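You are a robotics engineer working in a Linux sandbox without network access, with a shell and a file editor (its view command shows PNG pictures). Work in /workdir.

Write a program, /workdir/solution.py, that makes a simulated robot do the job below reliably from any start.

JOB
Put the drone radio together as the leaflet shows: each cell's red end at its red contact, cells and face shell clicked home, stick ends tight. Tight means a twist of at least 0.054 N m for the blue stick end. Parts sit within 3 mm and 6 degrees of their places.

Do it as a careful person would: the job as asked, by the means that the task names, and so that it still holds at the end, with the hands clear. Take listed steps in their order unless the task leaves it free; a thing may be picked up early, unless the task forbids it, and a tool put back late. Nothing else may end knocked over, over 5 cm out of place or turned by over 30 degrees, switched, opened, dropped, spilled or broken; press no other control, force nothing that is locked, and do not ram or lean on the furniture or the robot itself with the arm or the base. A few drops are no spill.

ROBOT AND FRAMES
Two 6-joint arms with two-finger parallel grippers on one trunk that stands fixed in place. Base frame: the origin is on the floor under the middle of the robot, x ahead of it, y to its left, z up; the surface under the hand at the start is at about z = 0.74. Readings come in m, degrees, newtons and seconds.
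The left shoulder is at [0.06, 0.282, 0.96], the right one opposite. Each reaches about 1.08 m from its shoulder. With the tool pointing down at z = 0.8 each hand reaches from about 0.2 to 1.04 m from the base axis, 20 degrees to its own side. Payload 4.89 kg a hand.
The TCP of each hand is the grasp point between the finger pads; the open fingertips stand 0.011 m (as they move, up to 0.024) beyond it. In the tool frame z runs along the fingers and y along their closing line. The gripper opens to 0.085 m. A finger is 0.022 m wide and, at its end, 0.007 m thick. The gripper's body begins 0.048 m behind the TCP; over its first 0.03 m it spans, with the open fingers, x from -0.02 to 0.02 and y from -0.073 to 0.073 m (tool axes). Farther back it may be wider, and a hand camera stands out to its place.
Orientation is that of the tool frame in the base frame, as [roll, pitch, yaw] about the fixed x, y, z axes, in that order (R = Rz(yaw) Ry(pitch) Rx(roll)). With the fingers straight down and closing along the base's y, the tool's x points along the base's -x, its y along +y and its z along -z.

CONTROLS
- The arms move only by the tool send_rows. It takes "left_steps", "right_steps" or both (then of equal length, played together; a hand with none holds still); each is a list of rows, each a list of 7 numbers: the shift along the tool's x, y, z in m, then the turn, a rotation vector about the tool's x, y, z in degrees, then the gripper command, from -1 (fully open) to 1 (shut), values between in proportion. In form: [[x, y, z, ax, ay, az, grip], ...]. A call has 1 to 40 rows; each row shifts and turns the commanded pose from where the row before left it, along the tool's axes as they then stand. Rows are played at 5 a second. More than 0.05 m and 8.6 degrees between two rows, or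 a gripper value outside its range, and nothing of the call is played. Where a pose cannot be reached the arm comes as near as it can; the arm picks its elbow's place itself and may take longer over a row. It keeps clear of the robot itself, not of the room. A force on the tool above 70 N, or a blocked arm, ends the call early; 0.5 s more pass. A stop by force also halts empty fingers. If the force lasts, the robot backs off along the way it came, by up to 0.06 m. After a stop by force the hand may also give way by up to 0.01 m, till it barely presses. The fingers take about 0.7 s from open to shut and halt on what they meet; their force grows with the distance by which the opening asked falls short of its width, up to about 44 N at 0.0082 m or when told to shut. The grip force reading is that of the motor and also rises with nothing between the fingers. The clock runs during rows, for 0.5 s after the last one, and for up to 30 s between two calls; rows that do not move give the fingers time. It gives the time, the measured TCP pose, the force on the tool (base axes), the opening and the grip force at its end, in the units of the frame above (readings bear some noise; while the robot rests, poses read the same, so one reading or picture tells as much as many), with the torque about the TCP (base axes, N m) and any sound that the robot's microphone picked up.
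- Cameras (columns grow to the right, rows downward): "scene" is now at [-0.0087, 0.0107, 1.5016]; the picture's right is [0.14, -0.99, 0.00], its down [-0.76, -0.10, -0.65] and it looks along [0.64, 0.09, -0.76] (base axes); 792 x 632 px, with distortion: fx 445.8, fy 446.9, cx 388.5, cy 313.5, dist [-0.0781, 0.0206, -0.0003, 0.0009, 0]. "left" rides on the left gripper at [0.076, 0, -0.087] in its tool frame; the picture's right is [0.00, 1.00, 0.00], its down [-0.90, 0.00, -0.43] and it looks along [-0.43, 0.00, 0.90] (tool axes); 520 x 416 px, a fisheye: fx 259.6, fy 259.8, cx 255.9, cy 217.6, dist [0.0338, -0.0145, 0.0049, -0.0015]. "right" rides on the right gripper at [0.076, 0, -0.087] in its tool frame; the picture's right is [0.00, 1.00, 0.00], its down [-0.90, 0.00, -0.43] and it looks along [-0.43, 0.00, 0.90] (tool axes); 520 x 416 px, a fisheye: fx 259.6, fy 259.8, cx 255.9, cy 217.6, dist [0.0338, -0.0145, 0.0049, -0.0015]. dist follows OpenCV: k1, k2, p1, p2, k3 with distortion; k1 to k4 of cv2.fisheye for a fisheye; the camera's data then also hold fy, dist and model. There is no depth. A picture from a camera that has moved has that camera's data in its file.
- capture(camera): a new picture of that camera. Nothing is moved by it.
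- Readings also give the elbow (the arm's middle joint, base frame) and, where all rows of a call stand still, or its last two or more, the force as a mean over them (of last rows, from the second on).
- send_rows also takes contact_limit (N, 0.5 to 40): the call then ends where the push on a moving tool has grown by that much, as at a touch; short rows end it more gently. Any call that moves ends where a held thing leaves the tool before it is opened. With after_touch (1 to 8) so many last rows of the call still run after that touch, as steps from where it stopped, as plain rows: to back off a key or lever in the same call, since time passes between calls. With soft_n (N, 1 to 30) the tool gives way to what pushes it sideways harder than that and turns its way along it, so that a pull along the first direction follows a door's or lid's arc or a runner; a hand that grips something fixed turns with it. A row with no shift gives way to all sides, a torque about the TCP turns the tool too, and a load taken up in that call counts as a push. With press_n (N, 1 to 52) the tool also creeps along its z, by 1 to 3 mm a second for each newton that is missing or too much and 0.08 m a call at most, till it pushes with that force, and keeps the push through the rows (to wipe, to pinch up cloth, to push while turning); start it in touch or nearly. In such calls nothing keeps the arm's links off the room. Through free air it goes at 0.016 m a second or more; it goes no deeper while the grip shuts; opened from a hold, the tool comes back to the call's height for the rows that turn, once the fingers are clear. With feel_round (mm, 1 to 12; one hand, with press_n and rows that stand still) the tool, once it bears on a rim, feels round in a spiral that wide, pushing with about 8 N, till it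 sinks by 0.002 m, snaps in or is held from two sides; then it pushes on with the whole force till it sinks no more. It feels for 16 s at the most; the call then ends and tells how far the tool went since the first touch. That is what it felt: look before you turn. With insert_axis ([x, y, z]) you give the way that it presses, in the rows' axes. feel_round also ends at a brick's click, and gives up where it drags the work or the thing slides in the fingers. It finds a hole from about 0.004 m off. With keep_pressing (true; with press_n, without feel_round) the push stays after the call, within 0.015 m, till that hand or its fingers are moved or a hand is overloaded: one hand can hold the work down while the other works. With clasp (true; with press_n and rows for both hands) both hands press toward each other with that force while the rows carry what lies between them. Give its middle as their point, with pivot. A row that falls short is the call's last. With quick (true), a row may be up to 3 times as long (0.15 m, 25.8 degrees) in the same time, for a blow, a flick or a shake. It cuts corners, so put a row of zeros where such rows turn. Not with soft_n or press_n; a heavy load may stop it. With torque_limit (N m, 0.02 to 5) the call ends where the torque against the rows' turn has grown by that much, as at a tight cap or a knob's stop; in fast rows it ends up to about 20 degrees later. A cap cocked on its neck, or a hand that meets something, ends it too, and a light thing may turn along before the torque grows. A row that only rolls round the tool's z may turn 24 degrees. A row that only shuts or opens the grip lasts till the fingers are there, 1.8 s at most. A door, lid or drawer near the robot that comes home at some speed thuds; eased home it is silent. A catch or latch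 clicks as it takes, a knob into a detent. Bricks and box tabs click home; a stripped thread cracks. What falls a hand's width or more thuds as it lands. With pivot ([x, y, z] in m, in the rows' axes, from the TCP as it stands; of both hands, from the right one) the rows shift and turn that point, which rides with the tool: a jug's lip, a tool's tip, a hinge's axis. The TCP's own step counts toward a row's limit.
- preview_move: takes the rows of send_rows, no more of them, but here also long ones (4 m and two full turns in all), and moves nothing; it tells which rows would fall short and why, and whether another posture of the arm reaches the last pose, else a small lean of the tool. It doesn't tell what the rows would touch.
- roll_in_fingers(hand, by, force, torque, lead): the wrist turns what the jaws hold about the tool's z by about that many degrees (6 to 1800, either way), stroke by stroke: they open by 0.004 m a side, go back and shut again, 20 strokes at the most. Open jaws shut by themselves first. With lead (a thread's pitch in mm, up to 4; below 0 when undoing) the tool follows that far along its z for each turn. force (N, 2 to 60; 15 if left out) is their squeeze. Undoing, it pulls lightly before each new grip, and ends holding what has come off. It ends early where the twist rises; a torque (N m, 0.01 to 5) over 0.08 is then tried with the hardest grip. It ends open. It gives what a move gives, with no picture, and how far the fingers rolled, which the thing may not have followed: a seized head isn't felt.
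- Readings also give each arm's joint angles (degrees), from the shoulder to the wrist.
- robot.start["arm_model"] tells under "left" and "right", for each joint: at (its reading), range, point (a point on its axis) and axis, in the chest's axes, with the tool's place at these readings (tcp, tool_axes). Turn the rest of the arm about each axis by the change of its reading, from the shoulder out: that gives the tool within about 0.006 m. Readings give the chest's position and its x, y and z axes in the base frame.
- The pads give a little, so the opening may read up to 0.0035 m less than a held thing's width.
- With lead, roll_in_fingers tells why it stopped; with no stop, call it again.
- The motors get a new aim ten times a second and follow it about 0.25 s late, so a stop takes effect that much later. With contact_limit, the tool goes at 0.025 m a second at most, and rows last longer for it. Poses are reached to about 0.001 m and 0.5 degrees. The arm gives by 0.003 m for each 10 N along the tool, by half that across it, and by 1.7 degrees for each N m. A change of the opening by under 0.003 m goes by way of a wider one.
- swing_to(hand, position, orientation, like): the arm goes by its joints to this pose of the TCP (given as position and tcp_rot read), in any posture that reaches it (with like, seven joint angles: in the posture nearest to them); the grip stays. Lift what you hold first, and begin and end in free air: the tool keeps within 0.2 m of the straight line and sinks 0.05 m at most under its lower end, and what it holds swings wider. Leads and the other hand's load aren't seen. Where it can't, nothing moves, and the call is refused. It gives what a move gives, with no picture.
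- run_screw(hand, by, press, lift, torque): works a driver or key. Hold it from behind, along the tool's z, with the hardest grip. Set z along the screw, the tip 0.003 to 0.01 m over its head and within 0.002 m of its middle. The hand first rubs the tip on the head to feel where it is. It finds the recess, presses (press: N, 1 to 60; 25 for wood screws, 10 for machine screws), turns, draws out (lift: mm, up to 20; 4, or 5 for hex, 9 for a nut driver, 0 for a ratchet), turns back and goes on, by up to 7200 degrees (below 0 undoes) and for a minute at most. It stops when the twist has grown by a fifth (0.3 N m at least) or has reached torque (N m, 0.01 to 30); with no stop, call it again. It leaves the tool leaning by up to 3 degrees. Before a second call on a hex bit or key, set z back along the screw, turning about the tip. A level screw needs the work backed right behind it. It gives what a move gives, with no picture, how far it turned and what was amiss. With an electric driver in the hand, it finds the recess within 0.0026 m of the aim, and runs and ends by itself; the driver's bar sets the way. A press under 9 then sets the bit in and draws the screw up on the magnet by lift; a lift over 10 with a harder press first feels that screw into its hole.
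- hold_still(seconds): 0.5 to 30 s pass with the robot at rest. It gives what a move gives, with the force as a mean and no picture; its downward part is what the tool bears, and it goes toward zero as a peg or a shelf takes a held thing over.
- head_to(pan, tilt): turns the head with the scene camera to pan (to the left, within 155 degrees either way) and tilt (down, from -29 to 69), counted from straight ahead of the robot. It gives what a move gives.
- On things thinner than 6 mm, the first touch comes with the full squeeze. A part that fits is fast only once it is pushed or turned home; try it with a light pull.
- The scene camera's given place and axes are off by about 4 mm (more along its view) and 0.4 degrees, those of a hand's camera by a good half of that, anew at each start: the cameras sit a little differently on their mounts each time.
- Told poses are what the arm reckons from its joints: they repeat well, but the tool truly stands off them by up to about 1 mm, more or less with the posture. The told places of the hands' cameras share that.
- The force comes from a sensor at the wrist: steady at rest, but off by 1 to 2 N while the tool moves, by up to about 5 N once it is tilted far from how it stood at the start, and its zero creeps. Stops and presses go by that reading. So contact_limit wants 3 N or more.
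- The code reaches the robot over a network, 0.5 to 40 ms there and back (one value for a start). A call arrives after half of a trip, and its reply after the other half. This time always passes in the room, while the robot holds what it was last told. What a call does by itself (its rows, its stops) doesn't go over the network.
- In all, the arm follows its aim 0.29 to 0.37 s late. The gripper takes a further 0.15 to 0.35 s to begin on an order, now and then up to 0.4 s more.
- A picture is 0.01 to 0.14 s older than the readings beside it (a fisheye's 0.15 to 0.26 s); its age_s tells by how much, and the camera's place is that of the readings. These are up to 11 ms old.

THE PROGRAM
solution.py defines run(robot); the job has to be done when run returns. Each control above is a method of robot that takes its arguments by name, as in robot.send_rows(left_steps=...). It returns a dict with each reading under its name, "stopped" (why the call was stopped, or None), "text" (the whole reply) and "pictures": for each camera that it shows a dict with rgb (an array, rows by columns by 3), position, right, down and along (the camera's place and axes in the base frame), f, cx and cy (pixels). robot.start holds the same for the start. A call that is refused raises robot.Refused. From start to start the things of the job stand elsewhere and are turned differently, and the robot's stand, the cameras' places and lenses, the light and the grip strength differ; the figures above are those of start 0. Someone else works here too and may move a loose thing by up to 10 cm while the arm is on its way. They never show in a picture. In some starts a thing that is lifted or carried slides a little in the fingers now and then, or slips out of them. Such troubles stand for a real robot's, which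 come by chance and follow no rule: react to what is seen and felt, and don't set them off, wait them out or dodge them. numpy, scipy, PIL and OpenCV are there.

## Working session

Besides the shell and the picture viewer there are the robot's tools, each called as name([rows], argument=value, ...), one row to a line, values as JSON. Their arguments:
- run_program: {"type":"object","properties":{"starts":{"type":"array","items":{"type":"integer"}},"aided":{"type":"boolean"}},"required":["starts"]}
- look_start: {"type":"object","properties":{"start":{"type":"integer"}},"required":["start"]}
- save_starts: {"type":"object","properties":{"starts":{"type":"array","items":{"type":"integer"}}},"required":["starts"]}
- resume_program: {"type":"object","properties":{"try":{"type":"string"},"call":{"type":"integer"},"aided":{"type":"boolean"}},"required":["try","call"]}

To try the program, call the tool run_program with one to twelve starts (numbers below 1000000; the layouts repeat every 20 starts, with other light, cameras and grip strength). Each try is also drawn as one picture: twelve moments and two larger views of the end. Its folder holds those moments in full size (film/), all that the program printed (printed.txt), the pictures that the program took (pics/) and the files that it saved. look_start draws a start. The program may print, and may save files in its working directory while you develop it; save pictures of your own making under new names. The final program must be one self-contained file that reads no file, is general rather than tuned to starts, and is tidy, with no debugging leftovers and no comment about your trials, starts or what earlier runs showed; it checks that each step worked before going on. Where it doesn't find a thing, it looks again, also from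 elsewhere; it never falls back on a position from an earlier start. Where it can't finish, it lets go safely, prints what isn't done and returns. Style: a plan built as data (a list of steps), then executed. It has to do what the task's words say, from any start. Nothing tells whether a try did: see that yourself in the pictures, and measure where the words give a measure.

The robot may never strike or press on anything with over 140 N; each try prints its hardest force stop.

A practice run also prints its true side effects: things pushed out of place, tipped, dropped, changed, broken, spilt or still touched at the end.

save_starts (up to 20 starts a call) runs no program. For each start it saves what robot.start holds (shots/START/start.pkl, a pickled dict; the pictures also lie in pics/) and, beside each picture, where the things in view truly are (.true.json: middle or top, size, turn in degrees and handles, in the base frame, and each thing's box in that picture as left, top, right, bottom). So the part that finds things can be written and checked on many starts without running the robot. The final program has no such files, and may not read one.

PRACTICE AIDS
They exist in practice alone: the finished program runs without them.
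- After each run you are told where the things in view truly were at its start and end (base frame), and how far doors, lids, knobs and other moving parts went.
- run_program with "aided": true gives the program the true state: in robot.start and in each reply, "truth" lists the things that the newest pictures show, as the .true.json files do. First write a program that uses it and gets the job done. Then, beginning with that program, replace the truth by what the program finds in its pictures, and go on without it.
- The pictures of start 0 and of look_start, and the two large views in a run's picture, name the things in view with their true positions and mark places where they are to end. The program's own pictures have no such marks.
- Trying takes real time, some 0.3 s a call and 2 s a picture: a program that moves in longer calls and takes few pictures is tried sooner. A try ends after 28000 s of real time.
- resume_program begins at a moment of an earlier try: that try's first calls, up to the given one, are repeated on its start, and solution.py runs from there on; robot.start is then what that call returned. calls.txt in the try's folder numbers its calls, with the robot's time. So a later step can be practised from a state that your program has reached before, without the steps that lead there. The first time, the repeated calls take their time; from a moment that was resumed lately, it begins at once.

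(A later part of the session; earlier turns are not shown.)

run_program(starts=[120,123,124,125], aided=true)

```text
start 120: the program ran to its end; ended at 1395 s after 678 calls; force stops 0; side effects: none; picture: runs/021_start120/film.png
truly, at the start (base frame, m): radio back shell middle [0.662, 0.094, 0.751], turned -177.0 degrees; stick gimbal middle [0.682, -0.222, 0.762], turned 78.0 degrees; stick gimbal middle [0.704, -0.019, 0.762], turned -87.0 degrees; lithium cell middle [0.517, 0.072, 0.757], turned 82.0 degrees; lithium cell middle [0.596, -0.033, 0.749], turned -73.0 degrees; radio face shell middle [0.624, 0.272, 0.757], turned -5.0 degrees; blue stick end middle [0.664, -0.077, 0.749], turned -37.0 degrees; blue stick end middle [0.742, -0.082, 0.749], turned -132.0 degrees; red plug middle [0.62, -0.272, 0.746], turned 180.0 degrees; peg block middle [0.67, -0.135, 0.747], turned -90.0 degrees; purple spacer middle [0.638, 0.511, 0.763], turned -90.0 degrees; green plug middle [0.51, -0.28, 0.746], turned 180.0 degrees; blue plug middle [0.565, -0.317, 0.746], turned 180.0 degrees; purple spacer middle [0.588, 0.511, 0.763], turned -90.0 degrees; purple spacer middle [0.688, 0.511, 0.763], turned -90.0 degrees; yellow plug middle [0.675, -0.33, 0.746], turned 180.0 degrees
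truly, at the end (base frame, m): radio back shell middle [0.711, 0.119, 0.751], turned 93.0 degrees; stick gimbal middle [0.702, 0.071, 0.766], turned 2.0 degrees; stick gimbal middle [0.697, 0.166, 0.766], turned -177.0 degrees; radio face shell middle [0.722, 0.12, 0.771], turned 93.0 degrees; blue stick end middle [0.697, 0.166, 0.79], turned -124.0 degrees; blue stick end middle [0.702, 0.071, 0.79], turned 140.0 degrees; purple spacer middle [0.588, 0.511, 0.763], turned -90.0 degrees; brass thumb nut middle [0.588, 0.559, 0.753], turned -90.0 degrees; orange motor arm middle [0.583, 0.674, 0.757], turned -90.0 degrees; purple spacer middle [0.638, 0.511, 0.763], turned -90.0 degrees; brass thumb nut middle [0.638, 0.559, 0.753], turned -90.0 degrees; green plug middle [0.51, -0.28, 0.746], turned 180.0 degrees; blue plug middle [0.565, -0.317, 0.746], turned 180.0 degrees

start 123: the program ran to its end; ended at 1084 s after 588 calls; force stops 0; side effects: none; picture: runs/021_start123/film.png
truly, at the start (base frame, m): radio back shell middle [0.701, 0.036, 0.751], turned -65.0 degrees; stick gimbal middle [0.557, -0.155, 0.762], turned -48.0 degrees; stick gimbal middle [0.863, -0.214, 0.762], turned 35.0 degrees; lithium cell middle [0.53, 0.243, 0.749], turned 16.0 degrees; lithium cell middle [0.509, -0.026, 0.751], turned -14.0 degrees; radio face shell middle [0.717, 0.283, 0.757], turned -73.0 degrees; blue stick end middle [0.669, -0.137, 0.749], turned 3.0 degrees; blue stick end middle [0.735, -0.121, 0.749], turned -105.0 degrees; green plug middle [0.51, -0.33, 0.746], turned 180.0 degrees; red plug middle [0.62, -0.322, 0.746], turned 180.0 degrees; blue plug middle [0.565, -0.367, 0.746], turned 180.0 degrees; peg block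 middle [0.67, -0.185, 0.747], turned -90.0 degrees; yellow plug middle [0.675, -0.38, 0.746], turned 180.0 degrees; purple spacer middle [0.638, 0.461, 0.763], turned -90.0 degrees; purple spacer middle [0.688, 0.461, 0.763], turned -90.0 degrees; purple spacer middle [0.588, 0.461, 0.763], turned -90.0 degrees
truly, at the end (base frame, m): radio back shell middle [0.708, 0.045, 0.751], turned -79.0 degrees; stick gimbal middle [0.728, 0.0, 0.766], turned -80.0 degrees; stick gimbal middle [0.709, 0.094, 0.766], turned 11.0 degrees; radio face shell middle [0.697, 0.043, 0.771], turned -79.0 degrees; blue stick end middle [0.669, -0.137, 0.749], turned 3.0 degrees; blue stick end middle [0.728, 0.0, 0.79], turned -124.0 degrees; purple spacer middle [0.588, 0.461, 0.763], turned -90.0 degrees; brass thumb nut middle [0.588, 0.509, 0.753], turned -90.0 degrees; orange motor arm middle [0.583, 0.624, 0.757], turned -90.0 degrees; green plug middle [0.51, -0.33, 0.746], turned 180.0 degrees; blue plug middle [0.565, -0.367, 0.746], turned 180.0 degrees; purple spacer middle [0.638, 0.461, 0.763], turned -90.0 degrees; brass thumb nut middle [0.638, 0.509, 0.753], turned -90.0 degrees

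start 124: the program ran to its end; ended at 1150 s after 594 calls; force stops 0; side effects: none; picture: runs/021_start124/film.png
truly, at the start (base frame, m): radio back shell middle [0.723, 0.15, 0.751], turned -67.0 degrees; stick gimbal middle [0.588, 0.033, 0.762], turned -93.0 degrees; stick gimbal middle [0.726, -0.14, 0.762], turned 170.0 degrees; lithium cell middle [0.522, 0.398, 0.749], turned -94.0 degrees; lithium cell middle [0.512, 0.125, 0.751], turned -7.0 degrees; radio face shell middle [0.667, 0.379, 0.757], turned -118.0 degrees; blue stick end middle [0.537, -0.071, 0.749], turned -32.0 degrees; blue stick end middle [0.707, -0.01, 0.749], turned -124.0 degrees; cell rest middle [0.563, 0.171, 0.749], turned -108.0 degrees; green plug middle [0.51, -0.18, 0.746], turned 180.0 degrees; blue plug middle [0.565, -0.217, 0.746], turned 180.0 degrees; red plug middle [0.62, -0.172, 0.746], turned 180.0 degrees; yellow plug middle [0.675, -0.23, 0.746], turned 180.0 degrees; peg block middle [0.67, -0.035, 0.747], turned -90.0 degrees
truly, at the end (base frame, m): radio back shell middle [0.795, 0.112, 0.751], turned 172.0 degrees; stick gimbal middle [0.746, 0.107, 0.766], turned 171.0 degrees; stick gimbal middle [0.841, 0.095, 0.766], turned 82.0 degrees; radio face shell middle [0.797, 0.123, 0.771], turned 172.0 degrees; blue stick end middle [0.537, -0.071, 0.749], turned -32.0 degrees; blue stick end middle [0.746, 0.107, 0.79], turned 107.0 degrees; purple spacer middle [0.588, 0.611, 0.763], turned -90.0 degrees; brass thumb nut middle [0.588, 0.659, 0.753], turned -90.0 degrees; purple spacer middle [0.638, 0.611, 0.763], turned -90.0 degrees

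start 125: the program ran to its end; ended at 623 s after 340 calls; force stops 0; side effects: none; picture: runs/021_start125/film.png
truly, at the start (base frame, m): radio back shell middle [0.624, 0.055, 0.751], turned -117.0 degrees; stick gimbal middle [0.694, -0.179, 0.762], turned -12.0 degrees; stick gimbal middle [0.476, -0.161, 0.762], turned 177.0 degrees; lithium cell middle [0.412, 0.26, 0.749], turned 176.0 degrees; lithium cell middle [0.466, -0.059, 0.749], turned -57.0 degrees; radio face shell middle [0.578, 0.359, 0.757], turned 101.0 degrees; blue stick end middle [0.589, -0.154, 0.759], turned 63.0 degrees; blue stick end middle [0.674, -0.125, 0.749], turned 30.0 degrees; cell rest middle [0.435, 0.08, 0.749], turned -90.0 degrees; wiring chart middle [0.89, -0.5, 0.923], turned -90.0 degrees; yellow plug middle [0.575, -0.33, 0.746], turned 180.0 degrees; red plug middle [0.52, -0.272, 0.746], turned 180.0 degrees; radio leaflet middle [0.865, 0.072, 0.873], turned -85.0 degrees; blue plug middle [0.465, -0.317, 0.746], turned 180.0 degrees; peg block middle [0.554, -0.148, 0.747], turned -83.0 degrees; green plug middle [0.41, -0.28, 0.746], turned 180.0 degrees
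truly, at the end (base frame, m): radio back shell middle [0.623, 0.056, 0.751], turned -117.0 degrees; stick gimbal middle [0.612, 0.008, 0.766], turned -27.0 degrees; stick gimbal middle [0.656, 0.094, 0.766], turned 153.0 degrees; lithium cell middle [0.605, 0.111, 0.757], turned -117.0 degrees; lithium cell middle [0.568, 0.04, 0.757], turned -117.0 degrees; radio face shell middle [0.576, 0.361, 0.757], turned 103.0 degrees; blue stick end middle [0.589, -0.154, 0.759], turned 63.0 degrees; blue stick end middle [0.674, -0.125, 0.749], turned 30.0 degrees; purple spacer middle [0.488, 0.511, 0.763], turned -90.0 degrees; brass thumb nut middle [0.488, 0.559, 0.753], turned -90.0 degrees; purple spacer middle [0.538, 0.511, 0.763], turned -90.0 degrees; brass thumb nut middle [0.538, 0.559, 0.753], turned -90.0 degrees; orange motor arm middle [0.483, 0.674, 0.757], turned -90.0 degrees; purple spacer middle [0.588, 0.511, 0.763], turned -90.0 degrees; brass thumb nut middle [0.588, 0.559, 0.753], turned -90.0 degrees; silver motor arm middle [0.548, 0.674, 0.757], turned -90.0 degrees
```

```bash
cd /workdir; for s in 120 123 124 125; do echo "== $s"; grep '!!!\|twists\|real time\|>>>\|Trace' runs/021_start$s/out.txt | cut -c1-150 | uniq -c | head -34; done
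```

```text
== 120
      1    >>> first cell True 0.85 [-0.1  0.  -0.5] 0.4
      1    >>> second cell True 0.76 [0.4 0.1 0.3] 0.4
      1    >>> first gimbal True 0.86 [ 0.3 -0.  -0.1] 0.8
      1    >>> second gimbal True 0.9 [-0.4  0.2 -0. ] 0.2
      1    >>> face shell True 0.71 [-0.2  0.1 -0.3] 0.3
      1    !!! first stick end: the fingers missed the stick end
      1    >>> first stick end True 0.0 [0. 0. 0.] 0.0
      1    >>> first stick end True 0.95 [-0.1 -0.   0.2] 0.4
      1    twists [0.    0.085 0.102] 
      1    !!! first stick end: the left arm fell short
      1    >>> first stick end True 0.96 [ 0.  -0.1 -0.3] 0.2
      1    twists [0.    0.09  0.073] 
      1    >>> first stick end True 0.98 [-0.1 -0.1 -0.4] 0.5
      1    >>> second stick end True 0.94 [ 0.4  0.1 -0.2] 3.8
      1    twists [0.    0.074 0.078] 
      1    !!! second stick end: the left arm fell short
      1    >>> second stick end True 0.94 [ 1.9 -0.5  1.2] 1.9
      1    twists [0.    0.093 0.109] 
      1    !!! second stick end: the left arm fell short
      1    >>> second stick end True 0.93 [ 0.3 -0.1 -0.6] 2.8
      1    twists [0.    0.069 0.086] 
      1    !!! second stick end: the left arm fell short
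      1    >>> second stick end True 0.94 [ 0.4 -0.1 -0.2] 2.5
      1    twists [0.    0.068 0.105] 
      1    !!! second stick end: the left arm fell short
      1    >>> second stick end False 0.92 [1.4 0.2 0.8] 1.3
      1    twists [0.    0.068 0.075] 
      1    !!! second stick end: the left arm fell short
      1    >>> second stick end False 0.89 [ 2.1 -0.3  1. ] 1.8
      1    twists [0.    0.097 0.097] 
      1    !!! second stick end: the left arm fell short
      1    >>> second stick end False 0.9 [ 2.6 -0.   0.7] 1.7
      1    twists [0.    0.078 0.088] 
      1    !!! second stick end: the left arm fell short
== 123
      1    >>> first cell True 0.9 [-0.7 -0.4  1.4] 3.3
      1    >>> second cell True 0.91 [-0.3  0.1 -0.3] 0.3
      1    >>> first gimbal True 0.91 [0.3 0.  0.5] 0.2
      1    >>> second gimbal True 0.93 [-0.2  0.1 -0.1] 0.2
      1    >>> face shell True 0.84 [ 0.   0.  -0.2] 0.1
      1    >>> first stick end True 0.98 [-0.6 -0.2  0.6] 1.6
      1    twists [0.    0.072 0.096] 
      1    !!! first stick end: the left arm fell short
      1    >>> first stick end True 0.98 [-0.9 -0.9  0.9] 1.0
      1    twists [0.    0.098 0.081] 
      1    !!! first stick end: the left arm fell short
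      1    >>> first stick end True 0.98 [-0.8 -0.6  0.7] 1.5
      1    twists [0.    0.075 0.078] 
      1    !!! first stick end: the left arm fell short
      1    >>> first stick end True 0.99 [-0.2 -0.2 -0.1] 1.2
      1    twists [0.    0.083 0.09 ] 
      1    !!! first stick end: the left arm fell short
      1    >>> first stick end True 0.99 [ 0.1  0.3 -0.8] 1.3
      1    twists [0.    0.067 0.083] 
      1    !!! first stick end: the left arm fell short
      1    >>> first stick end True 0.99 [-0.6 -0.5  0.5] 1.5
      1    twists [0.    0.075 0.095] 
      1    !!! first stick end: the left arm fell short
      1    >>> first stick end True 0.99 [-0.2 -0.1 -0.3] 1.2
      1    twists [0.    0.063 0.073 0.073] 
      1    !!! first stick end: the left arm fell short
      1    >>> first stick end True 0.99 [-0.6 -0.4  0.1] 1.5
      1    twists [0.    0.094 0.098] 
      1    !!! first stick end: the left arm fell short
      1    >>> first stick end True 0.99 [-0.  -0.2 -0.3] 1.8
      1    twists [0.    0.084 0.081] 
      1    !!! first stick end: the left arm fell short
      1    >>> first stick end True 0.99 [-0.2 -0.2 -0.4] 1.1
      1    twists [0.    0.075 0.085] 
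== 124
      1    >>> first cell True 0.83 [-1.4 -0.6  2. ] 0.6
      1    >>> second cell True 0.88 [-0.3 -0.4  1.2] 1.4
      1    >>> first gimbal True 0.9 [-0.7 -0.9  1.3] 0.2
      1    >>> second gimbal True 0.89 [-0.1 -0.8  0.9] 0.3
      1    !!! face shell: the face shell slipped out of the fingers
      1    >>> face shell True 0.0 [ 1.5 -0.2 -1.9] 6.0
      1    >>> face shell True 0.75 [-0.2 -0.   0.6] 0.1
      1    >>> first stick end True 0.98 [-0.8 -0.4  1.1] 1.8
      1    twists [0.    0.088 0.104] 
      1    !!! first stick end: the left arm fell short
      1    >>> first stick end True 0.97 [-0.8 -0.6  0.5] 2.3
      1    twists [0.    0.084 0.091] 
      1    !!! first stick end: the left arm fell short
      1    >>> first stick end True 0.96 [-0.7 -0.6  0.3] 2.3
      1    twists [0.    0.088 0.094] 
      1    !!! first stick end: the left arm fell short
      1    >>> first stick end False 0.98 [-1.1 -1.6  1.2] 2.0
      1    twists [0.    0.077 0.077] 
      1    !!! first stick end: the left arm fell short
      1    >>> first stick end False 0.99 [-0.  -0.  -0.7] 1.9
      1    twists [0.    0.088 0.108] 
      1    !!! first stick end: the left arm fell short
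      1    >>> first stick end False 0.98 [-0.9 -1.   0.8] 1.5
      1    twists [0.    0.107 0.107] 
      1    !!! first stick end: the left arm fell short
      1    >>> first stick end False 0.98 [-0.5 -0.7  0.4] 2.2
      1    twists [0.    0.091 0.091] 
      1    !!! first stick end: the left arm fell short
      1    >>> first stick end False 0.98 [-0.1 -0.2 -0.9] 2.1
      1    twists [0.    0.086 0.136] 
      1    !!! first stick end: the left arm fell short
      1    >>> first stick end False 0.97 [-1.6 -1.6  1. ] 1.7
      1    twists [0.    0.091 0.097] 
      1    !!! first stick end: the left arm fell short
== 125
      1    >>> first cell True 0.98 [-0.2 -0.3  1.1] 1.1
      1    >>> second cell True 0.88 [ 0.6 -0.5  1.4] 0.7
      1    >>> first gimbal True 0.9 [0.2 0.4 0.1] 0.4
      1    >>> second gimbal True 0.9 [ 0.4 -0.3  0.8] 0.1
      1    !!! face shell: the face shell has to be taken afresh
      1    !!! face shell: the face shell slipped out of the fingers
      1    >>> face shell True 0.0 [-4.2 -0.4 -2.1] 2.1
      1    !!! face shell: the face shell has to be taken afresh
      1    >>> face shell True 0.0 [-4.4 -0.3 -2.4] 1.5
      1    !!! face shell: the face shell has to be taken afresh
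      1    !!! face shell: the face shell slipped out of the fingers
      1    >>> face shell True 0.0 [-4.5 -0.2 -1.7] 1.9
      1    !!! face shell: the face shell has to be taken afresh
      1    >>> face shell True 0.0 [-7.9  1.3 -5.4] 4.8
      1    !!! face shell: the face shell has to be taken afresh
      1    >>> face shell True 0.0 [-7.5  0.4 -5.9] 6.2
      1    !!! face shell: the face shell has to be taken afresh
      1    >>> face shell True 0.0 [-8.1  1.  -5.8] 4.4
      1    !!! face shell: the face shell has to be taken afresh
      1    >>> face shell True 0.0 [-3.8 -2.  -5.1] 6.2
      1    !!! face shell: the face shell has to be taken afresh
      1    >>> face shell True 0.0 [-4.3 -1.8 -5.4] 7.3
      1    !!! face shell: the face shell has to be taken afresh
      1    >>> face shell True 0.0 [-7.4  0.7 -4. ] 7.3
      1    !!! face shell: the face shell has to be taken afresh
      1    >>> face shell True 0.0 [-4.2 -0.4 -2.2] 1.9
      1    !!! face shell: the face shell has to be taken afresh
      1    >>> face shell True 0.0 [-7.5  1.2 -5.4] 4.1
      1    !!! face shell: the face shell has to be taken afresh
      1    !!! Not done: face shell, first stick end, first stick end, second stick end, second stick end
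      1    real time 618 cpu 76
```

```bash
cd /workdir; ls; wc -l src/*.py; cat build.sh; cat so.sh; cat src/g_job.py
```

```text
ba.py
base.py
build.sh
cal0.py
ds.py
dv.py
ed.py
fs.py
lg.py
lib.py
m0.npy
pics
runs
shape.py
shots
so.sh
solution.py
src
start0
t_find.py
t_search.py
tab.py
v
vz.py
xs.py
   79 src/a_geom.py
  203 src/b_models.py
  315 src/c_vision.py
  150 src/d_kinds.py
  154 src/e_hand.py
  169 src/f_bench.py
  303 src/g_job.py
   63 src/z_dev.py
 1436 total
#!/bin/bash
cd /workdir; cat src/[a-y]_*.py > lib.py
[ "$1" = dev ] && cat lib.py src/z_dev.py $2 > solution.py
[ "$1" = final ] && cp lib.py solution.py
exit 0
#!/bin/bash
# so.sh RUN [awk start pattern] [lines]
f=$(ls -d /workdir/runs/$1* | tail -1)/out.txt
grep -v '^   T' $f | grep -v 'capture\|move<travel<go\|move<park' | awk -v p="${2:-.}" '$0~p{f=1} f' | head -${3:-60} | sed 's/<perform//; s/, /,/g' | cut -c1-${4:-200}
# ---------------------------------------------------------------------------------------------
# The job
# ---------------------------------------------------------------------------------------------

ATTEMPTS = 14
TOUCH = 4               # N
TIGHT = 0.066           # N m, with a margin over what the task asks for
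THREAD_PITCH = 0.7      # mm


class Job(Bench):
    """Carries out the steps of the plan."""

    def __init__(self, robot):
        super().__init__(robot)
        self.refused = robot.Refused
        self.blocked = []   # poses of the tool that could not be reached
        self.origin = None  # the pose from which the held part was taken

    def carry_out(self, step):
        """Attempts a step until it has worked. Tells whether it has."""
        for attempt in range(ATTEMPTS):
            try:
                self.free_hands()
                step.action(self, step, attempt > 0)
                return True
            except (Setback, self.refused) as setback:
                print(f'{step.name}: {setback}')
        return False

    def free_hands(self):
        """Leaves both hands empty, open and above the work."""
        for hand in self.hands:
            if hand.held:
                self.set_down(hand)
            if hand.lost:
                self.note(*hand.lost)
                hand.lost = None
            if hand.grip > -1:
                self.let_go(hand, hand.gap + 8 * MM)

    def let_go(self, hand, gap):
        """Opens the fingers a little, draws them back and opens them fully."""
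        hand.open(gap)
        clear = hand.aim @ frame(-UP * 0.03)
        hand.move(clear, at_height(clear, max(clear[2, 3], LOOK_HEIGHT)))
        hand.open(OPEN)

    # Taking a part

    def grasps(self, hand, part, seat):
        """The poses of the tool at which a part can be taken, best first."""
        kind, pose = part
        points, others = gripper_points(kind.width + kind.play), self.bodies(besides=part)
        far_back = ramp(pose[0, 3] - self.radio[0, 3], -0.1, 0.05)
        rated = []
        for price, tool in pinches(part):
            tool = shifted(tool, UP * max(0, TABLE + 1.5 * MM - apply(tool, points)[:, 2].min()))
            held = Part(kind, inverse(tool) @ pose)
            price += far_back * max(0, -tool[0, 2]) * 20
            price += (0.2 + far_back) * (heading_of(tool) / 90) ** 2
            price += (heading_of(setting(held, seat)) / 90) ** 2 if self.suits(hand, held, seat) else 5
            price += 20 * sum(np.abs(tool - other).max() < 0.35 and apart(tool, other) < 5 * MM
                              for other in self.blocked)
            for rise in (0, kind.slack / 2, kind.slack):
                raised = tool @ frame(-UP * rise)
                room = clearance(others, apply(raised, points)).min()
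                if hand.reaches(raised):
                    rated.append((price + 4 * rise / kind.slack + 30 * ramp(room, 2 * MM, -4 * MM), raised))
        return [tool for _, tool in sorted(rated, key=lambda pair: pair[0])]

    def suits(self, hand, held, seat):
        """Whether a part can be mounted as it is held."""
        tool = setting(held, seat)
        fingers = apply(tool, gripper_points(held.kind.width + 6 * MM))
        return (hand.reaches(tool) and np.linalg.norm(lean_of(tool)) < 15
                and clearance(self.radio_bodies(), fingers).min() > 0)

    def pick(self, hand, part, seat):
        kind = part.kind
        options = self.grasps(hand, part, seat)
        if not options:
            raise Setback(f'the {kind.name} cannot be taken as it lies')
        in_tool = inverse(options[0]) @ part.pose
        view = self.look_from(hand, options[0] @ frame(-UP * 0.065))
        rating, pose = rate(kind, part.pose, [view], self.bodies(besides=part), (2, 2, 0.1, 0.1, 0.1, 2))
        if rating < 0.8 * kind.rating:
            raise Setback(f'the {kind.name} has been moved')
        tool = pose @ inverse(in_tool)
        hand.open(kind.width + kind.play)
        hand.move(tool @ frame(-UP * 0.05))
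        if not hand.feel(tool, TOUCH, step=5 * MM):
            hand.move(hand.aim @ frame(-UP * 1.5 * MM))
            reach = fingertip_depth(kind.width) - apply(inverse(hand.pose) @ pose, UP * kind.pinch)[2]
            if kind.depth - reach > kind.slack + 1.5 * MM or np.linalg.norm(lean_of(tool)) > 20:
                self.blocked.append(tool)
                raise Setback('the fingers met something')
        hand.shut()
        if not -4 * MM < hand.gap - kind.width < 2 * MM:
            raise Setback(f'the fingers missed the {kind.name}')
        in_tool = inverse(hand.pose) @ pose
        hand.held = Part(kind, shifted(in_tool, [0, -apply(in_tool, UP * kind.pinch)[1], 0]))
        self.origin = pose
        self.forget(part)

    def weigh_up(self, hand, view):
        """Measures how the held part sits in the fingers, where it may have slid."""
        kind, in_tool = hand.held
        pinch = frame(apply(in_tool, UP * kind.pinch))
        best = (0, None)
        for down, across, tilt in itertools.product((0, 4, 8), (0, 5, -5), (0, 10, -10)):
            slide = pinch @ frame(np.array([across, 0, down]) * MM, turn('y', tilt)) @ inverse(pinch)
            best = max(best, rate(kind, hand.pose @ slide @ in_tool, [view], (), (2, 0.5, 2, 0.5, 4, 0.5),
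                                  hand.pose[:3, :3]), key=lambda pair: pair[0])
            if best[0] > 1.2 * kind.rating:
                break
        dbg('held', round(best[0], 2), _ps(inverse(hand.pose) @ best[1] @ inverse(in_tool)) if best[0] else '')
        if best[0] < 0.7 * kind.rating:
            raise Setback(f'the {kind.name} has slid out of true')
        hand.held = Part(kind, inverse(hand.pose) @ best[1])
        return Body(kind.model, best[1])

    # Setting a part down

    def set_down(self, hand):
        """Puts the held part on bare table, the right way up as far as the hand can lean."""
        kind, in_tool = hand.held
        for tool in self.landings(hand):
            self.go(hand, shifted(tool, UP * 0.025))
            hand.feel(shifted(tool, -UP * 8 * MM), TOUCH)
            if hand.pose[2, 3] < tool[2, 3] + 10 * MM:
                break
        pose = hand.pose @ in_tool
        self.let_go(hand, kind.width + kind.play)
        self.note(kind, pose)

    def landings(self, hand):
        """Poses of the tool at which the held part can be set down, best first."""
        kind, in_tool = hand.held
        if kind is FACE and self.origin[2, 3] < TABLE + 2 * MM:
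            return [self.origin @ inverse(in_tool)]
        top = top_of(hand.held, -UP)
        tilt = np.degrees(np.arctan2(top[0], -top[2]))
        lean = np.clip(tilt if abs(tilt) < 72 else tilt - np.copysign(90, tilt), -60, 60)
        points = np.r_[apply(in_tool, kind.model.lattice()), gripper_points(kind.width + kind.play)]
        places = MAP[::3, ::3].reshape(-1, 3)
        places = places[places[:, 0] < self.radio[0, 3] + 0.02]
        rated = []
        for heading in (-90, 90) if abs(tilt) > 30 else (0, -45, 45, -90, 90):
            rotation = tool_rotation(heading) @ turn('y', lean)
            offsets = points @ rotation.T
            rise = -offsets[:, 2].min()
            room = self.room_at(places[:, None] + offsets[offsets[:, 2] + rise < 0.03]).min(1)
            merit = np.minimum(room, 0.02) - 0.01 * np.linalg.norm(places - hand.aim[:3, 3], axis=1)
            rated += [(merit[i], frame(places[i] + UP * rise, rotation)) for i in np.argsort(-merit)[:200]]
        tools = []
        for _, tool in sorted(rated, key=lambda pair: -pair[0]):
            if hand.reaches(tool) and all(apart(tool, other) > 0.06 for other in tools):
                tools.append(tool)
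        return tools[:3]

    # The steps

    def mount(self, step, again):
        """Takes a part and puts it in its place."""
        if again and self.radio is not None and self.is_seated(step):
            return
        if not any(part.kind is step.kind for part in self.loose):
            self.survey()
        parts = [part for part in self.loose if part.kind is step.kind]
        if not parts:
            raise Setback(f'no loose {step.kind.name} is in sight')
        part = min(parts, key=lambda part: apart(part.pose, self.radio @ step.seat))
        hand = self.hand_for(part.pose)
        self.calibrate(hand)
        self.pick(hand, self.sight(hand, part), self.radio @ step.seat)
        self.bring(hand, step)
        self.insert(hand, step)
        if not self.is_seated(step, hand):
            raise Setback('it is not home')

    def bring(self, hand, step):
        """Carries the held part to just above its seat, measuring both on the way down."""
        for rise in (CARRY_HEIGHT, step.lead_in):
            if not self.suits(hand, hand.held, self.radio @ step.seat):
                raise Setback(f'the {step.kind.name} has to be taken afresh')
            tool = setting(hand.held, self.radio @ step.seat)
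            goal = at_height(tool, rise + hand.overhang()) if rise > TABLE else shifted(tool, UP * rise)
            view = self.look_from(hand, goal)
            held = self.weigh_up(hand, view)
            if step.kind is not FACE and not self.measure_radio([view], self.mounted, [held]):
                raise Setback('the radio has been moved')
        hand.move(shifted(setting(hand.held, self.radio @ step.seat), UP * (step.lead_in - 2 * MM)))

    def insert(self, hand, step):
        """Pushes the held part home, feeling for the way in if it bears on a rim."""
        tool = setting(hand.held, self.radio @ step.seat)
        hand.sounds = ''
        hand.feel(shifted(tool, -UP * 8 * MM), step.push)
        if hand.pose[2, 3] - tool[2, 3] > 2.5 * MM and 'snap' not in hand.sounds:
            hand.send([STILL] * 3, press_n=max(step.push, 8), feel_round=3)
        if step.clicks and 'snap' not in hand.sounds:
            hand.feel(shifted(hand.aim, -UP * 12 * MM), 1.6 * step.push)
        self.let_go(hand, step.kind.width + 8 * MM)

    def is_seated(self, step, hand=None):
        """Looks at the radio and tells whether the part of a step is in its place."""
        hand = hand or self.hand_for(self.radio)
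        self.calibrate(hand)
        kind, before = step.kind, {k: v for k, v in self.mounted.items() if k != step.name}
        after = {**before, step.name: (kind.model, step.seat)}
        for parts in (after, before, None):
            views = self.look_twice(hand, self.radio[:3, 3])
            found = self.measure_radio(views, after) or self.measure_radio(views, before)
            seat = self.radio @ step.seat
            rating, pose = rate(kind, seat, views, [Body(m, self.radio @ p) for m, p in before.values()],
                                (3, 3, 5, 4, 4, 4))
            dbg('>>>', step.name, found, round(rating, 2), np.round(self.radio[:3,:3].T@(pose-seat)[:3, 3] / MM, 1), round(angle_between(pose[:3, 2], seat[:3, 2]),1))
            if rating > kind.rating:
                if (found and apart(pose, seat) < 2 * MM and abs(pose[2, 3] - seat[2, 3]) < step.leeway
                        and angle_between(pose[:3, 2], seat[:3, 2]) < 4):
                    self.mounted = after
                    return True
                self.note(kind, pose)
                return False
            if found or parts is None:
                return False
            try:
                self.spot_radio(views, around(self.radio[:3, 3], NEARBY), parts)
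            except Setback:
                continue

    def tighten(self, step, again):
        """Screws a stick end down and proves the twist that it bears."""
        hand = self.hand_for(self.radio @ step.seat)
        if again:
            self.calibrate(hand)
            self.is_seated(step, hand)
        kind = step.kind
        grip = apply(self.radio @ step.seat, UP * (kind.pinch - kind.depth + fingertip_depth(kind.width)))
        tool = tool_at(grip, grip[2])
        self.go(hand, shifted(tool, UP * 0.03))
        hand.open(kind.width + kind.play)
        for _ in range(5):
            if not hand.feel(tool, TOUCH, step=5 * MM):
                raise Setback('the fingers met something')
            reply = hand.call('roll_in_fingers', resync=True, hand=hand.side, by=720,
                              lead=THREAD_PITCH, force=15, torque=TIGHT)
            hand.open(kind.width + kind.play)
            hand.move(shifted(tool, UP * 2 * MM))
            if 'twist' in reply['text'] and self.bears_twist(hand, tool, kind):
                self.let_go(hand, kind.width + 8 * MM)
                if self.is_seated(step, hand):
                    return
                raise Setback('it is stiff but not down')
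        raise Setback('it does not come tight')

    def bears_twist(self, hand, tool, kind):
        """Turns a stick end on in small steps until the torque stays above what is asked for."""
        hand.move(tool)
        hand.shut()
        zero, twists = hand.mean_torque(), [0]
        while len(twists) < 12 and min(twists[-2:]) < TIGHT:
            hand.send([np.r_[0, 0, 0, 0, 0, 3]])
            twists.append(hand.mean_torque(3) - zero)
        dbg('twists', np.round(twists, 3), hand.sounds)
        hand.open(kind.width + 8 * MM)
        return min(twists[-2:]) >= TIGHT


Step = namedtuple('Step', 'name action kind seat leeway lead_in push clicks', defaults=(0, 0, False))


def seat(x, y, z, rotation=np.eye(3)):
    """A part's place in the back shell, in millimetres."""
    return frame(np.array([x, y, z]) * MM, rotation)


PLAN = [
    Step('first cell', Job.mount, CELLS, seat(40, -31, 17, turn('y', 90)), 2 * MM, 18 * MM, 12, True),
    Step('second cell', Job.mount, CELLS, seat(-40, -31, 17, turn('y', 90)), 2 * MM, 18 * MM, 12, True),
    Step('first gimbal', Job.mount, GIMBALS, seat(48, 22, 4.5), 2 * MM, 14 * MM, 8),
    Step('second gimbal', Job.mount, GIMBALS, seat(-48, 22, 4.5), 2 * MM, 14 * MM, 8),
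    Step('face shell', Job.mount, FACE, seat(0, 0, 14.2), 1.5 * MM, 24 * MM, 12, True),
    Step('first stick end', Job.mount, ENDS, seat(48, 22, 43.5), 3.5 * MM, 11 * MM, 5),
    Step('first stick end', Job.tighten, ENDS, seat(48, 22, 41), 1.8 * MM),
    Step('second stick end', Job.mount, ENDS, seat(-48, 22, 43.5), 3.5 * MM, 11 * MM, 5),
    Step('second stick end', Job.tighten, ENDS, seat(-48, 22, 41), 1.8 * MM),
]


def run(robot):
    job = Job(robot)
    undone = list(PLAN)
    while undone and job.carry_out(undone[0]):
        undone.pop(0)
    try:
        job.free_hands()
        for hand in job.hands:
            job.park(hand)
    except (Setback, robot.Refused) as setback:
        print(f'The hands could not be drawn clear: {setback}')
    print('Not done: ' + ', '.join(step.name for step in undone) if undone else 'The radio is together.')
```

```bash
cd /workdir; cat src/e_hand.py src/f_bench.py
```

```text
# ---------------------------------------------------------------------------------------------
# Hands
# ---------------------------------------------------------------------------------------------

CAMERA_MOUNT = frame((0.0756, 0, -0.0872), turn('zy', (90, -25.46)))
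SHOULDERS = {'left': (0.06, 0.282, 0.96), 'right': (0.06, -0.282, 0.96)}
STILL = np.zeros(6)
OPEN = 0.085
REACH = 0.87
WRIST_RANGE = 168


class Setback(Exception):
    """An attempt at a step went wrong; another may be made."""


def tool_rotation(heading, lean=np.zeros(3)):
    """Fingers down and camera looking along a heading, then leaned by a rotation vector."""
    return Rotation.from_rotvec(lean, degrees=True).as_matrix() @ turn('xyz', (180, 0, 180 + heading))


def lean_of(tool):
    return unit(np.cross(-UP, tool[:3, 2])) * angle_between(-UP, tool[:3, 2])


def heading_of(tool):
    return bearing(Rotation.from_rotvec(-lean_of(tool), degrees=True).apply(-tool[:3, 0]))


class Hand:
    """One arm with its gripper and camera. aim is the commanded pose of the tool."""

    def __init__(self, robot, side):
        self.robot, self.side = robot, side
        self.shoulder = frame(SHOULDERS[side])
        self.camera = Camera()
        self.calibrated = False
        self.grip = -1.0
        self.held = None    # a part in the fingers, with its pose in the tool frame
        self.lost = None    # a part that has left them, with the pose at which it did
        self.sounds = ''
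        self._read(robot.start)
        self.aim = self.pose

    def _read(self, reply):
        side = self.side
        self.pose = frame(reply[side + '_position'], turn('xyz', reply[side + '_tcp_rot']))
        self.gap = reply[side + '_finger_gap']
        self.force = np.array(reply.get(side + '_mean force') or reply[side + '_contact_force'])
        self.torque = np.array(reply[side + '_ft_torque'])
        self.stopped = reply.get('stopped')
        self.sounds += ' '.join(line for line in reply.get('text', '').splitlines()
                                if line.startswith('heard'))

    def call(self, control, resync=False, **arguments):
        reply = getattr(self.robot, control)(**arguments)
        self._read(reply)
        if resync or self.stopped:
            self.aim = self.pose
        if self.held and ('left the tool' in (self.stopped or '') or self.gap < 5 * MM):
            self.held, self.lost = None, Part(self.held.kind, self.pose @ self.held.pose)
            raise Setback(f'the {self.lost.kind.name} slipped out of the fingers')
        return reply

    def send(self, rows, **options):
        """Plays rows of shifts and turns. Tells whether they all ran."""
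        for first in range(0, len(rows), 40):
            steps = [[*map(float, row), self.grip] for row in rows[first:first + 40]]
            self.call('send_rows', resync='press_n' in options,
                      **{self.side + '_steps': steps}, **options)
            if self.stopped:
                return False
        return True

    def twist(self, tool):
        """The wrist's turn from the middle of its range at a pose of the tool."""
        return wrap(heading_of(tool) - bearing(tool[:3, 3] - self.shoulder[:3, 3]))

    def rows_to(self, goal, step):
        """Rows along a straight line, with the wrist turning the way that its range allows."""
        start = self.aim
        first, last = (bearing(pose[:3, 3] - self.shoulder[:3, 3]) + self.twist(pose)
                       for pose in (start, goal))
        shift, lean = goal[:3, 3] - start[:3, 3], lean_of(goal) - lean_of(start)
        count = int(max(np.linalg.norm(shift) / step, (abs(last - first) + np.linalg.norm(lean)) / 8)) + 1
        rows = []
        if np.allclose(start, goal, atol=5e-5):
            return rows
        for part in np.arange(1, count + 1) / count:
            rotation = tool_rotation(first + part * (last - first), lean_of(start) + part * lean)
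            change = inverse(self.aim) @ frame(start[:3, 3] + part * shift, rotation)
            spin = Rotation.from_matrix(change[:3, :3]).as_rotvec(degrees=True)
            row = np.r_[np.round(change[:3, 3], 4), np.round(spin, 2)]
            self.aim = self.aim @ frame(row[:3], Rotation.from_rotvec(row[3:], degrees=True).as_matrix())
            rows.append(row)
        return rows

    def move(self, *goals, step=0.03):
        """Moves through free air, from goal to goal, and comes to rest."""
        rows = [row for goal in goals for row in self.rows_to(goal, step)]
        if not self.send(rows + [STILL] * 4):
            raise Setback(f'the {self.side} arm was stopped: {self.stopped}')
        if np.linalg.norm(self.pose[:3, 3] - goals[-1][:3, 3]) > 6 * MM:
            self.aim = self.pose
            raise Setback(f'the {self.side} arm fell short')

    def feel(self, goal, limit, step=2 * MM):
        """Moves slowly until the push has grown by a limit. Tells whether it got there freely."""
        return self.send(self.rows_to(goal, step) + [STILL] * 2, contact_limit=limit)

    def travel(self, goal, height, frontier):
        """Goes up, over and down. Beyond the frontier, an x, it only goes straight in and out."""
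        goals = [goal]
        if apart(self.aim, goal) > 0.05 or abs(self.twist(goal) - self.twist(self.aim)) > 30:
            first, last = (at_height(pose, max(height, pose[2, 3])) for pose in (self.aim, goal))
            inside = [shifted(pose, [min(0, frontier - pose[0, 3]), 0, 0]) for pose in (first, last)]
            goals = [first, *inside, last, goal]
        elif goal[2, 3] > self.aim[2, 3]:
            goals = [at_height(self.aim, goal[2, 3]), goal]
        self.move(*goals, step=0.025 if self.held else 0.04)

    def reaches(self, tool):
        return apart(tool, self.shoulder) < REACH and abs(self.twist(tool)) < WRIST_RANGE

    def overhang(self):
        """How far the fingers, or what they hold, reach below the TCP."""
        if not self.held:
            return fingertip_depth(0)
        model, pose = body_of(self.held)
        return apply(pose, model.middle)[2] + np.abs(pose[2, :3]) @ model.half

    def open(self, gap):
        self.held = None
        self.grip = float(np.clip(1 - 2 * gap / OPEN, -1, 1))
        self.send([STILL])

    def shut(self):
        self.open(0)

    def mean_torque(self, readings=4):
        """The torque about the vertical, averaged against the sensor's noise."""
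        torques = []
        for _ in range(readings):
            self.send([STILL])
            torques.append(self.torque[2])
        return np.mean(torques)

    def look(self):
        """A picture. Its camera's place also tells best where the tool has come to."""
        picture = self.robot.capture(camera=self.side)['pictures'][self.side]
        self.aim = self.pose = camera_pose(picture) @ inverse(CAMERA_MOUNT)
        return View(picture, self.camera, [Body(gripper_model(self.gap), self.pose)])


# ---------------------------------------------------------------------------------------------
# The bench
# ---------------------------------------------------------------------------------------------

PARKING = {'left': (0.35, 0.52, 1.08), 'right': (0.35, -0.52, 1.08)}
SURVEY = [(0.50, 0.38), (0.64, 0.38), (0.64, 0.18), (0.50, 0.18),
          (0.50, -0.02), (0.64, -0.02), (0.64, -0.20), (0.50, -0.20)]
SURVEY_SHIFTS = [(0, 0), (0.05, 0.08), (-0.09, -0.07), (0.04, -0.09)]
SURVEY_HEIGHT = TABLE + 0.26
LOOK_HEIGHT = TABLE + 0.105
CARRY_HEIGHT = TABLE + 0.066
ASIDE = np.array([-0.035, 0.035, 0.0])
NEARBY = 0.13
MAP_STEP = 4 * MM
MAP = np.mgrid[WORK_AREA[0][0]:WORK_AREA[1][0]:MAP_STEP, WORK_AREA[0][1]:WORK_AREA[1][1]:MAP_STEP,
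               TABLE:TABLE + 1][..., 0].transpose(1, 2, 0)


def tool_at(xy, z, heading=0):
    return frame([xy[0], xy[1], z], tool_rotation(heading))


def around(xy, reach):
    return np.subtract(xy[:2], reach), np.add(xy[:2], reach)


class Bench:
    """The hands, and what they have seen: the radio, the parts in it and the loose ones."""

    def __init__(self, robot):
        self.hands = [Hand(robot, side) for side in SHOULDERS]
        self.radio = None
        self.mounted = {BACK.name: (BACK_SHELL, np.eye(4))}
        self.loose = []
        self.bare = None    # which points of the MAP are table with nothing but loose parts on it
        self.shifts = itertools.cycle(SURVEY_SHIFTS)

    def radio_bodies(self):
        return [Body(model, self.radio @ place) for model, place in self.mounted.values()]

    def bodies(self, besides=None):
        return self.radio_bodies() + [body_of(part) for part in self.loose if part is not besides]

    def forget(self, part):
        self.loose = [other for other in self.loose if other is not part]

    def note(self, kind, pose):
        """Notes a loose part, in place of any of its kind that was thought to be there."""
        self.loose = [other for other in self.loose if other.kind is not kind
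                      or np.linalg.norm(middle_of(*other) - middle_of(kind, pose)) > 12 * MM]
        self.loose.append(Part(kind, pose))
        return self.loose[-1]

    def hand_for(self, pose):
        for hand in self.hands:
            if apart(pose, hand.shoulder) < REACH - 0.01:
                return hand
        raise Setback('it is out of reach')

    def park(self, hand):
        goal = tool_at(PARKING[hand.side], PARKING[hand.side][2])
        if apart(hand.aim, goal) > 0.02:
            hand.move(at_height(hand.aim, max(hand.aim[2, 3], SURVEY_HEIGHT)), goal, step=0.04)

    def go(self, hand, goal):
        """Takes a hand to a pose, over all that lies on the table and in front of the leaflet."""
        for other in self.hands:
            if other is not hand:
                self.park(other)
        frontier = 1.0 if self.radio is None else self.radio[0, 3] + 0.07
        hand.travel(goal, CARRY_HEIGHT + hand.overhang(), frontier)

    def look_from(self, hand, goal):
        self.go(hand, goal)
        return hand.look()

    def look_twice(self, hand, xy, height=LOOK_HEIGHT):
        """Two close views of a place."""
        above = tool_at(xy, height)
        return [self.look_from(hand, pose) for pose in (shifted(above, ASIDE), above)]

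    def survey(self):
        """Looks the whole table over, each time from other places, for the radio and the parts."""
        hand, shift = self.hands[0], next(self.shifts)
        stations = [tool_at(np.add(xy, shift), SURVEY_HEIGHT) for xy in SURVEY]
        views = [self.look_from(hand, pose) for pose in stations if hand.reaches(pose)]
        self.spot_radio(views, WORK_AREA, self.mounted)
        self.calibrate(hand)
        self.loose = []
        for kind, count in ((FACE, 1), (GIMBALS, 2), (CELLS, 2), (ENDS, 2)):
            count -= sum(model is kind.model for model, _ in self.mounted.values())
            for fallen in (False, True):
                found = sightings(kind, views, WORK_AREA, self.bodies(), fallen, 10) if count else []
                for rating, pose in found[:count]:
                    if rating > 0.65 * kind.rating:
                        self.note(kind, pose)
                        count -= 1
        self.map_table(views)

    def map_table(self, views):
        points = MAP.reshape(-1, 3)
        bare = np.any([view.shows_table(points) for view in views], axis=0)
        bare |= clearance([body_of(part) for part in self.loose], points) < 8 * MM
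        self.bare = cv2.medianBlur(bare.reshape(MAP.shape[:2]).astype(np.uint8), 3)

    def room_at(self, points):
        """How far each point is from anything that is not bare table, seen from above."""
        taken = clearance(self.bodies(), MAP.reshape(-1, 3) + UP * 8 * MM) < 8 * MM
        bare = np.pad(self.bare & ~taken.reshape(self.bare.shape), 1)
        room = cv2.distanceTransform(bare, cv2.DIST_L2, 3) * MAP_STEP
        cells = np.round((points[..., :2] - WORK_AREA[0]) / MAP_STEP).astype(int) + 1
        return room[tuple(np.moveaxis(np.clip(cells, 0, np.array(room.shape) - 1), -1, 0))]

    def spot_radio(self, views, area, parts):
        """Finds the radio, made up of the given parts, within an area."""
        kind, rise = (FACE, parts[FACE.name][1][2, 3]) if FACE.name in parts else (BACK, 0)
        spots = [(score, pose, view) for view in views
                 for score, pose in spot(kind, view, area, kind.attitudes, floor=TABLE + rise)[:2]]
        fits = [fit(parts.values(), at_height(pose, TABLE), [view], ON_TABLE)
                for _, pose, view in sorted(spots, key=lambda found: -found[0])[:6]]
        best = max(fits, key=lambda result: result.quality, default=None)
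        if best is None or best.quality < 0.5:
            raise Setback('the radio is not in sight')
        self.radio = best.pose

    def calibrate(self, hand):
        """Learns from views of the radio how a hand's camera sits on its mount."""
        if hand.calibrated:
            return
        above = self.radio[:3, 3]
        if hand.camera.hue is None:
            self.look_from(hand, tool_at(above - [0.12, 0.15, 0], SURVEY_HEIGHT))
        stations = [tool_at(above + ASIDE, LOOK_HEIGHT + 0.03)]
        stations += [tool_at(above, LOOK_HEIGHT + 0.01, heading) for heading in (-80, 80, 0)]
        views = [self.look_from(hand, pose) for pose in stations]
        self.spot_radio(views[-1:], around(above, NEARBY), self.mounted)
        result = fit(self.mounted.values(), self.radio, views, ON_TABLE, calibrate=hand.camera,
                     reaches=(9, 9, 7, 5, 4, 3, 2, 2, 2))
        if result.quality < 0.68:
            hand.camera.correction = np.zeros(6)
            raise Setback('the views of the radio do not agree')
        self.radio, hand.calibrated = result.pose, True

    def measure_radio(self, views, parts, others=()):
        """Brings the radio's pose up to date. Tells whether it is still about where it was."""
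        result = fit(parts.values(), self.radio, views, ON_TABLE, others)
        if result.quality > 0.55:
            self.radio = result.pose
        return result.quality > 0.55

    def sight(self, hand, part):
        """Finds and measures a loose part from close by, also if it was moved or has fallen."""
        self.forget(part)
        kind, xy = part.kind, middle_of(*part)
        for height in (LOOK_HEIGHT, LOOK_HEIGHT + 0.06):
            views = self.look_twice(hand, xy, height)
            found = sightings(kind, views, around(xy, NEARBY), self.bodies(), most=4)
            if not found or found[0][0] < 1.35 * kind.rating:
                found += sightings(kind, views, around(xy, NEARBY), self.bodies(), True, 2)
            rating, pose = max(found, key=lambda pair: pair[0], default=(0, part.pose))
            close = np.linalg.norm((middle_of(kind, pose) - xy)[:2]) < 0.03
            if rating > kind.rating and (close or height > LOOK_HEIGHT):
                return self.note(kind, pose)
            if rating > 0.6 * kind.rating:
                xy = middle_of(kind, pose)
        self.loose = [other for other in self.loose if other.kind is not kind]
        raise Setback(f'the {kind.name} is not where it was')
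```

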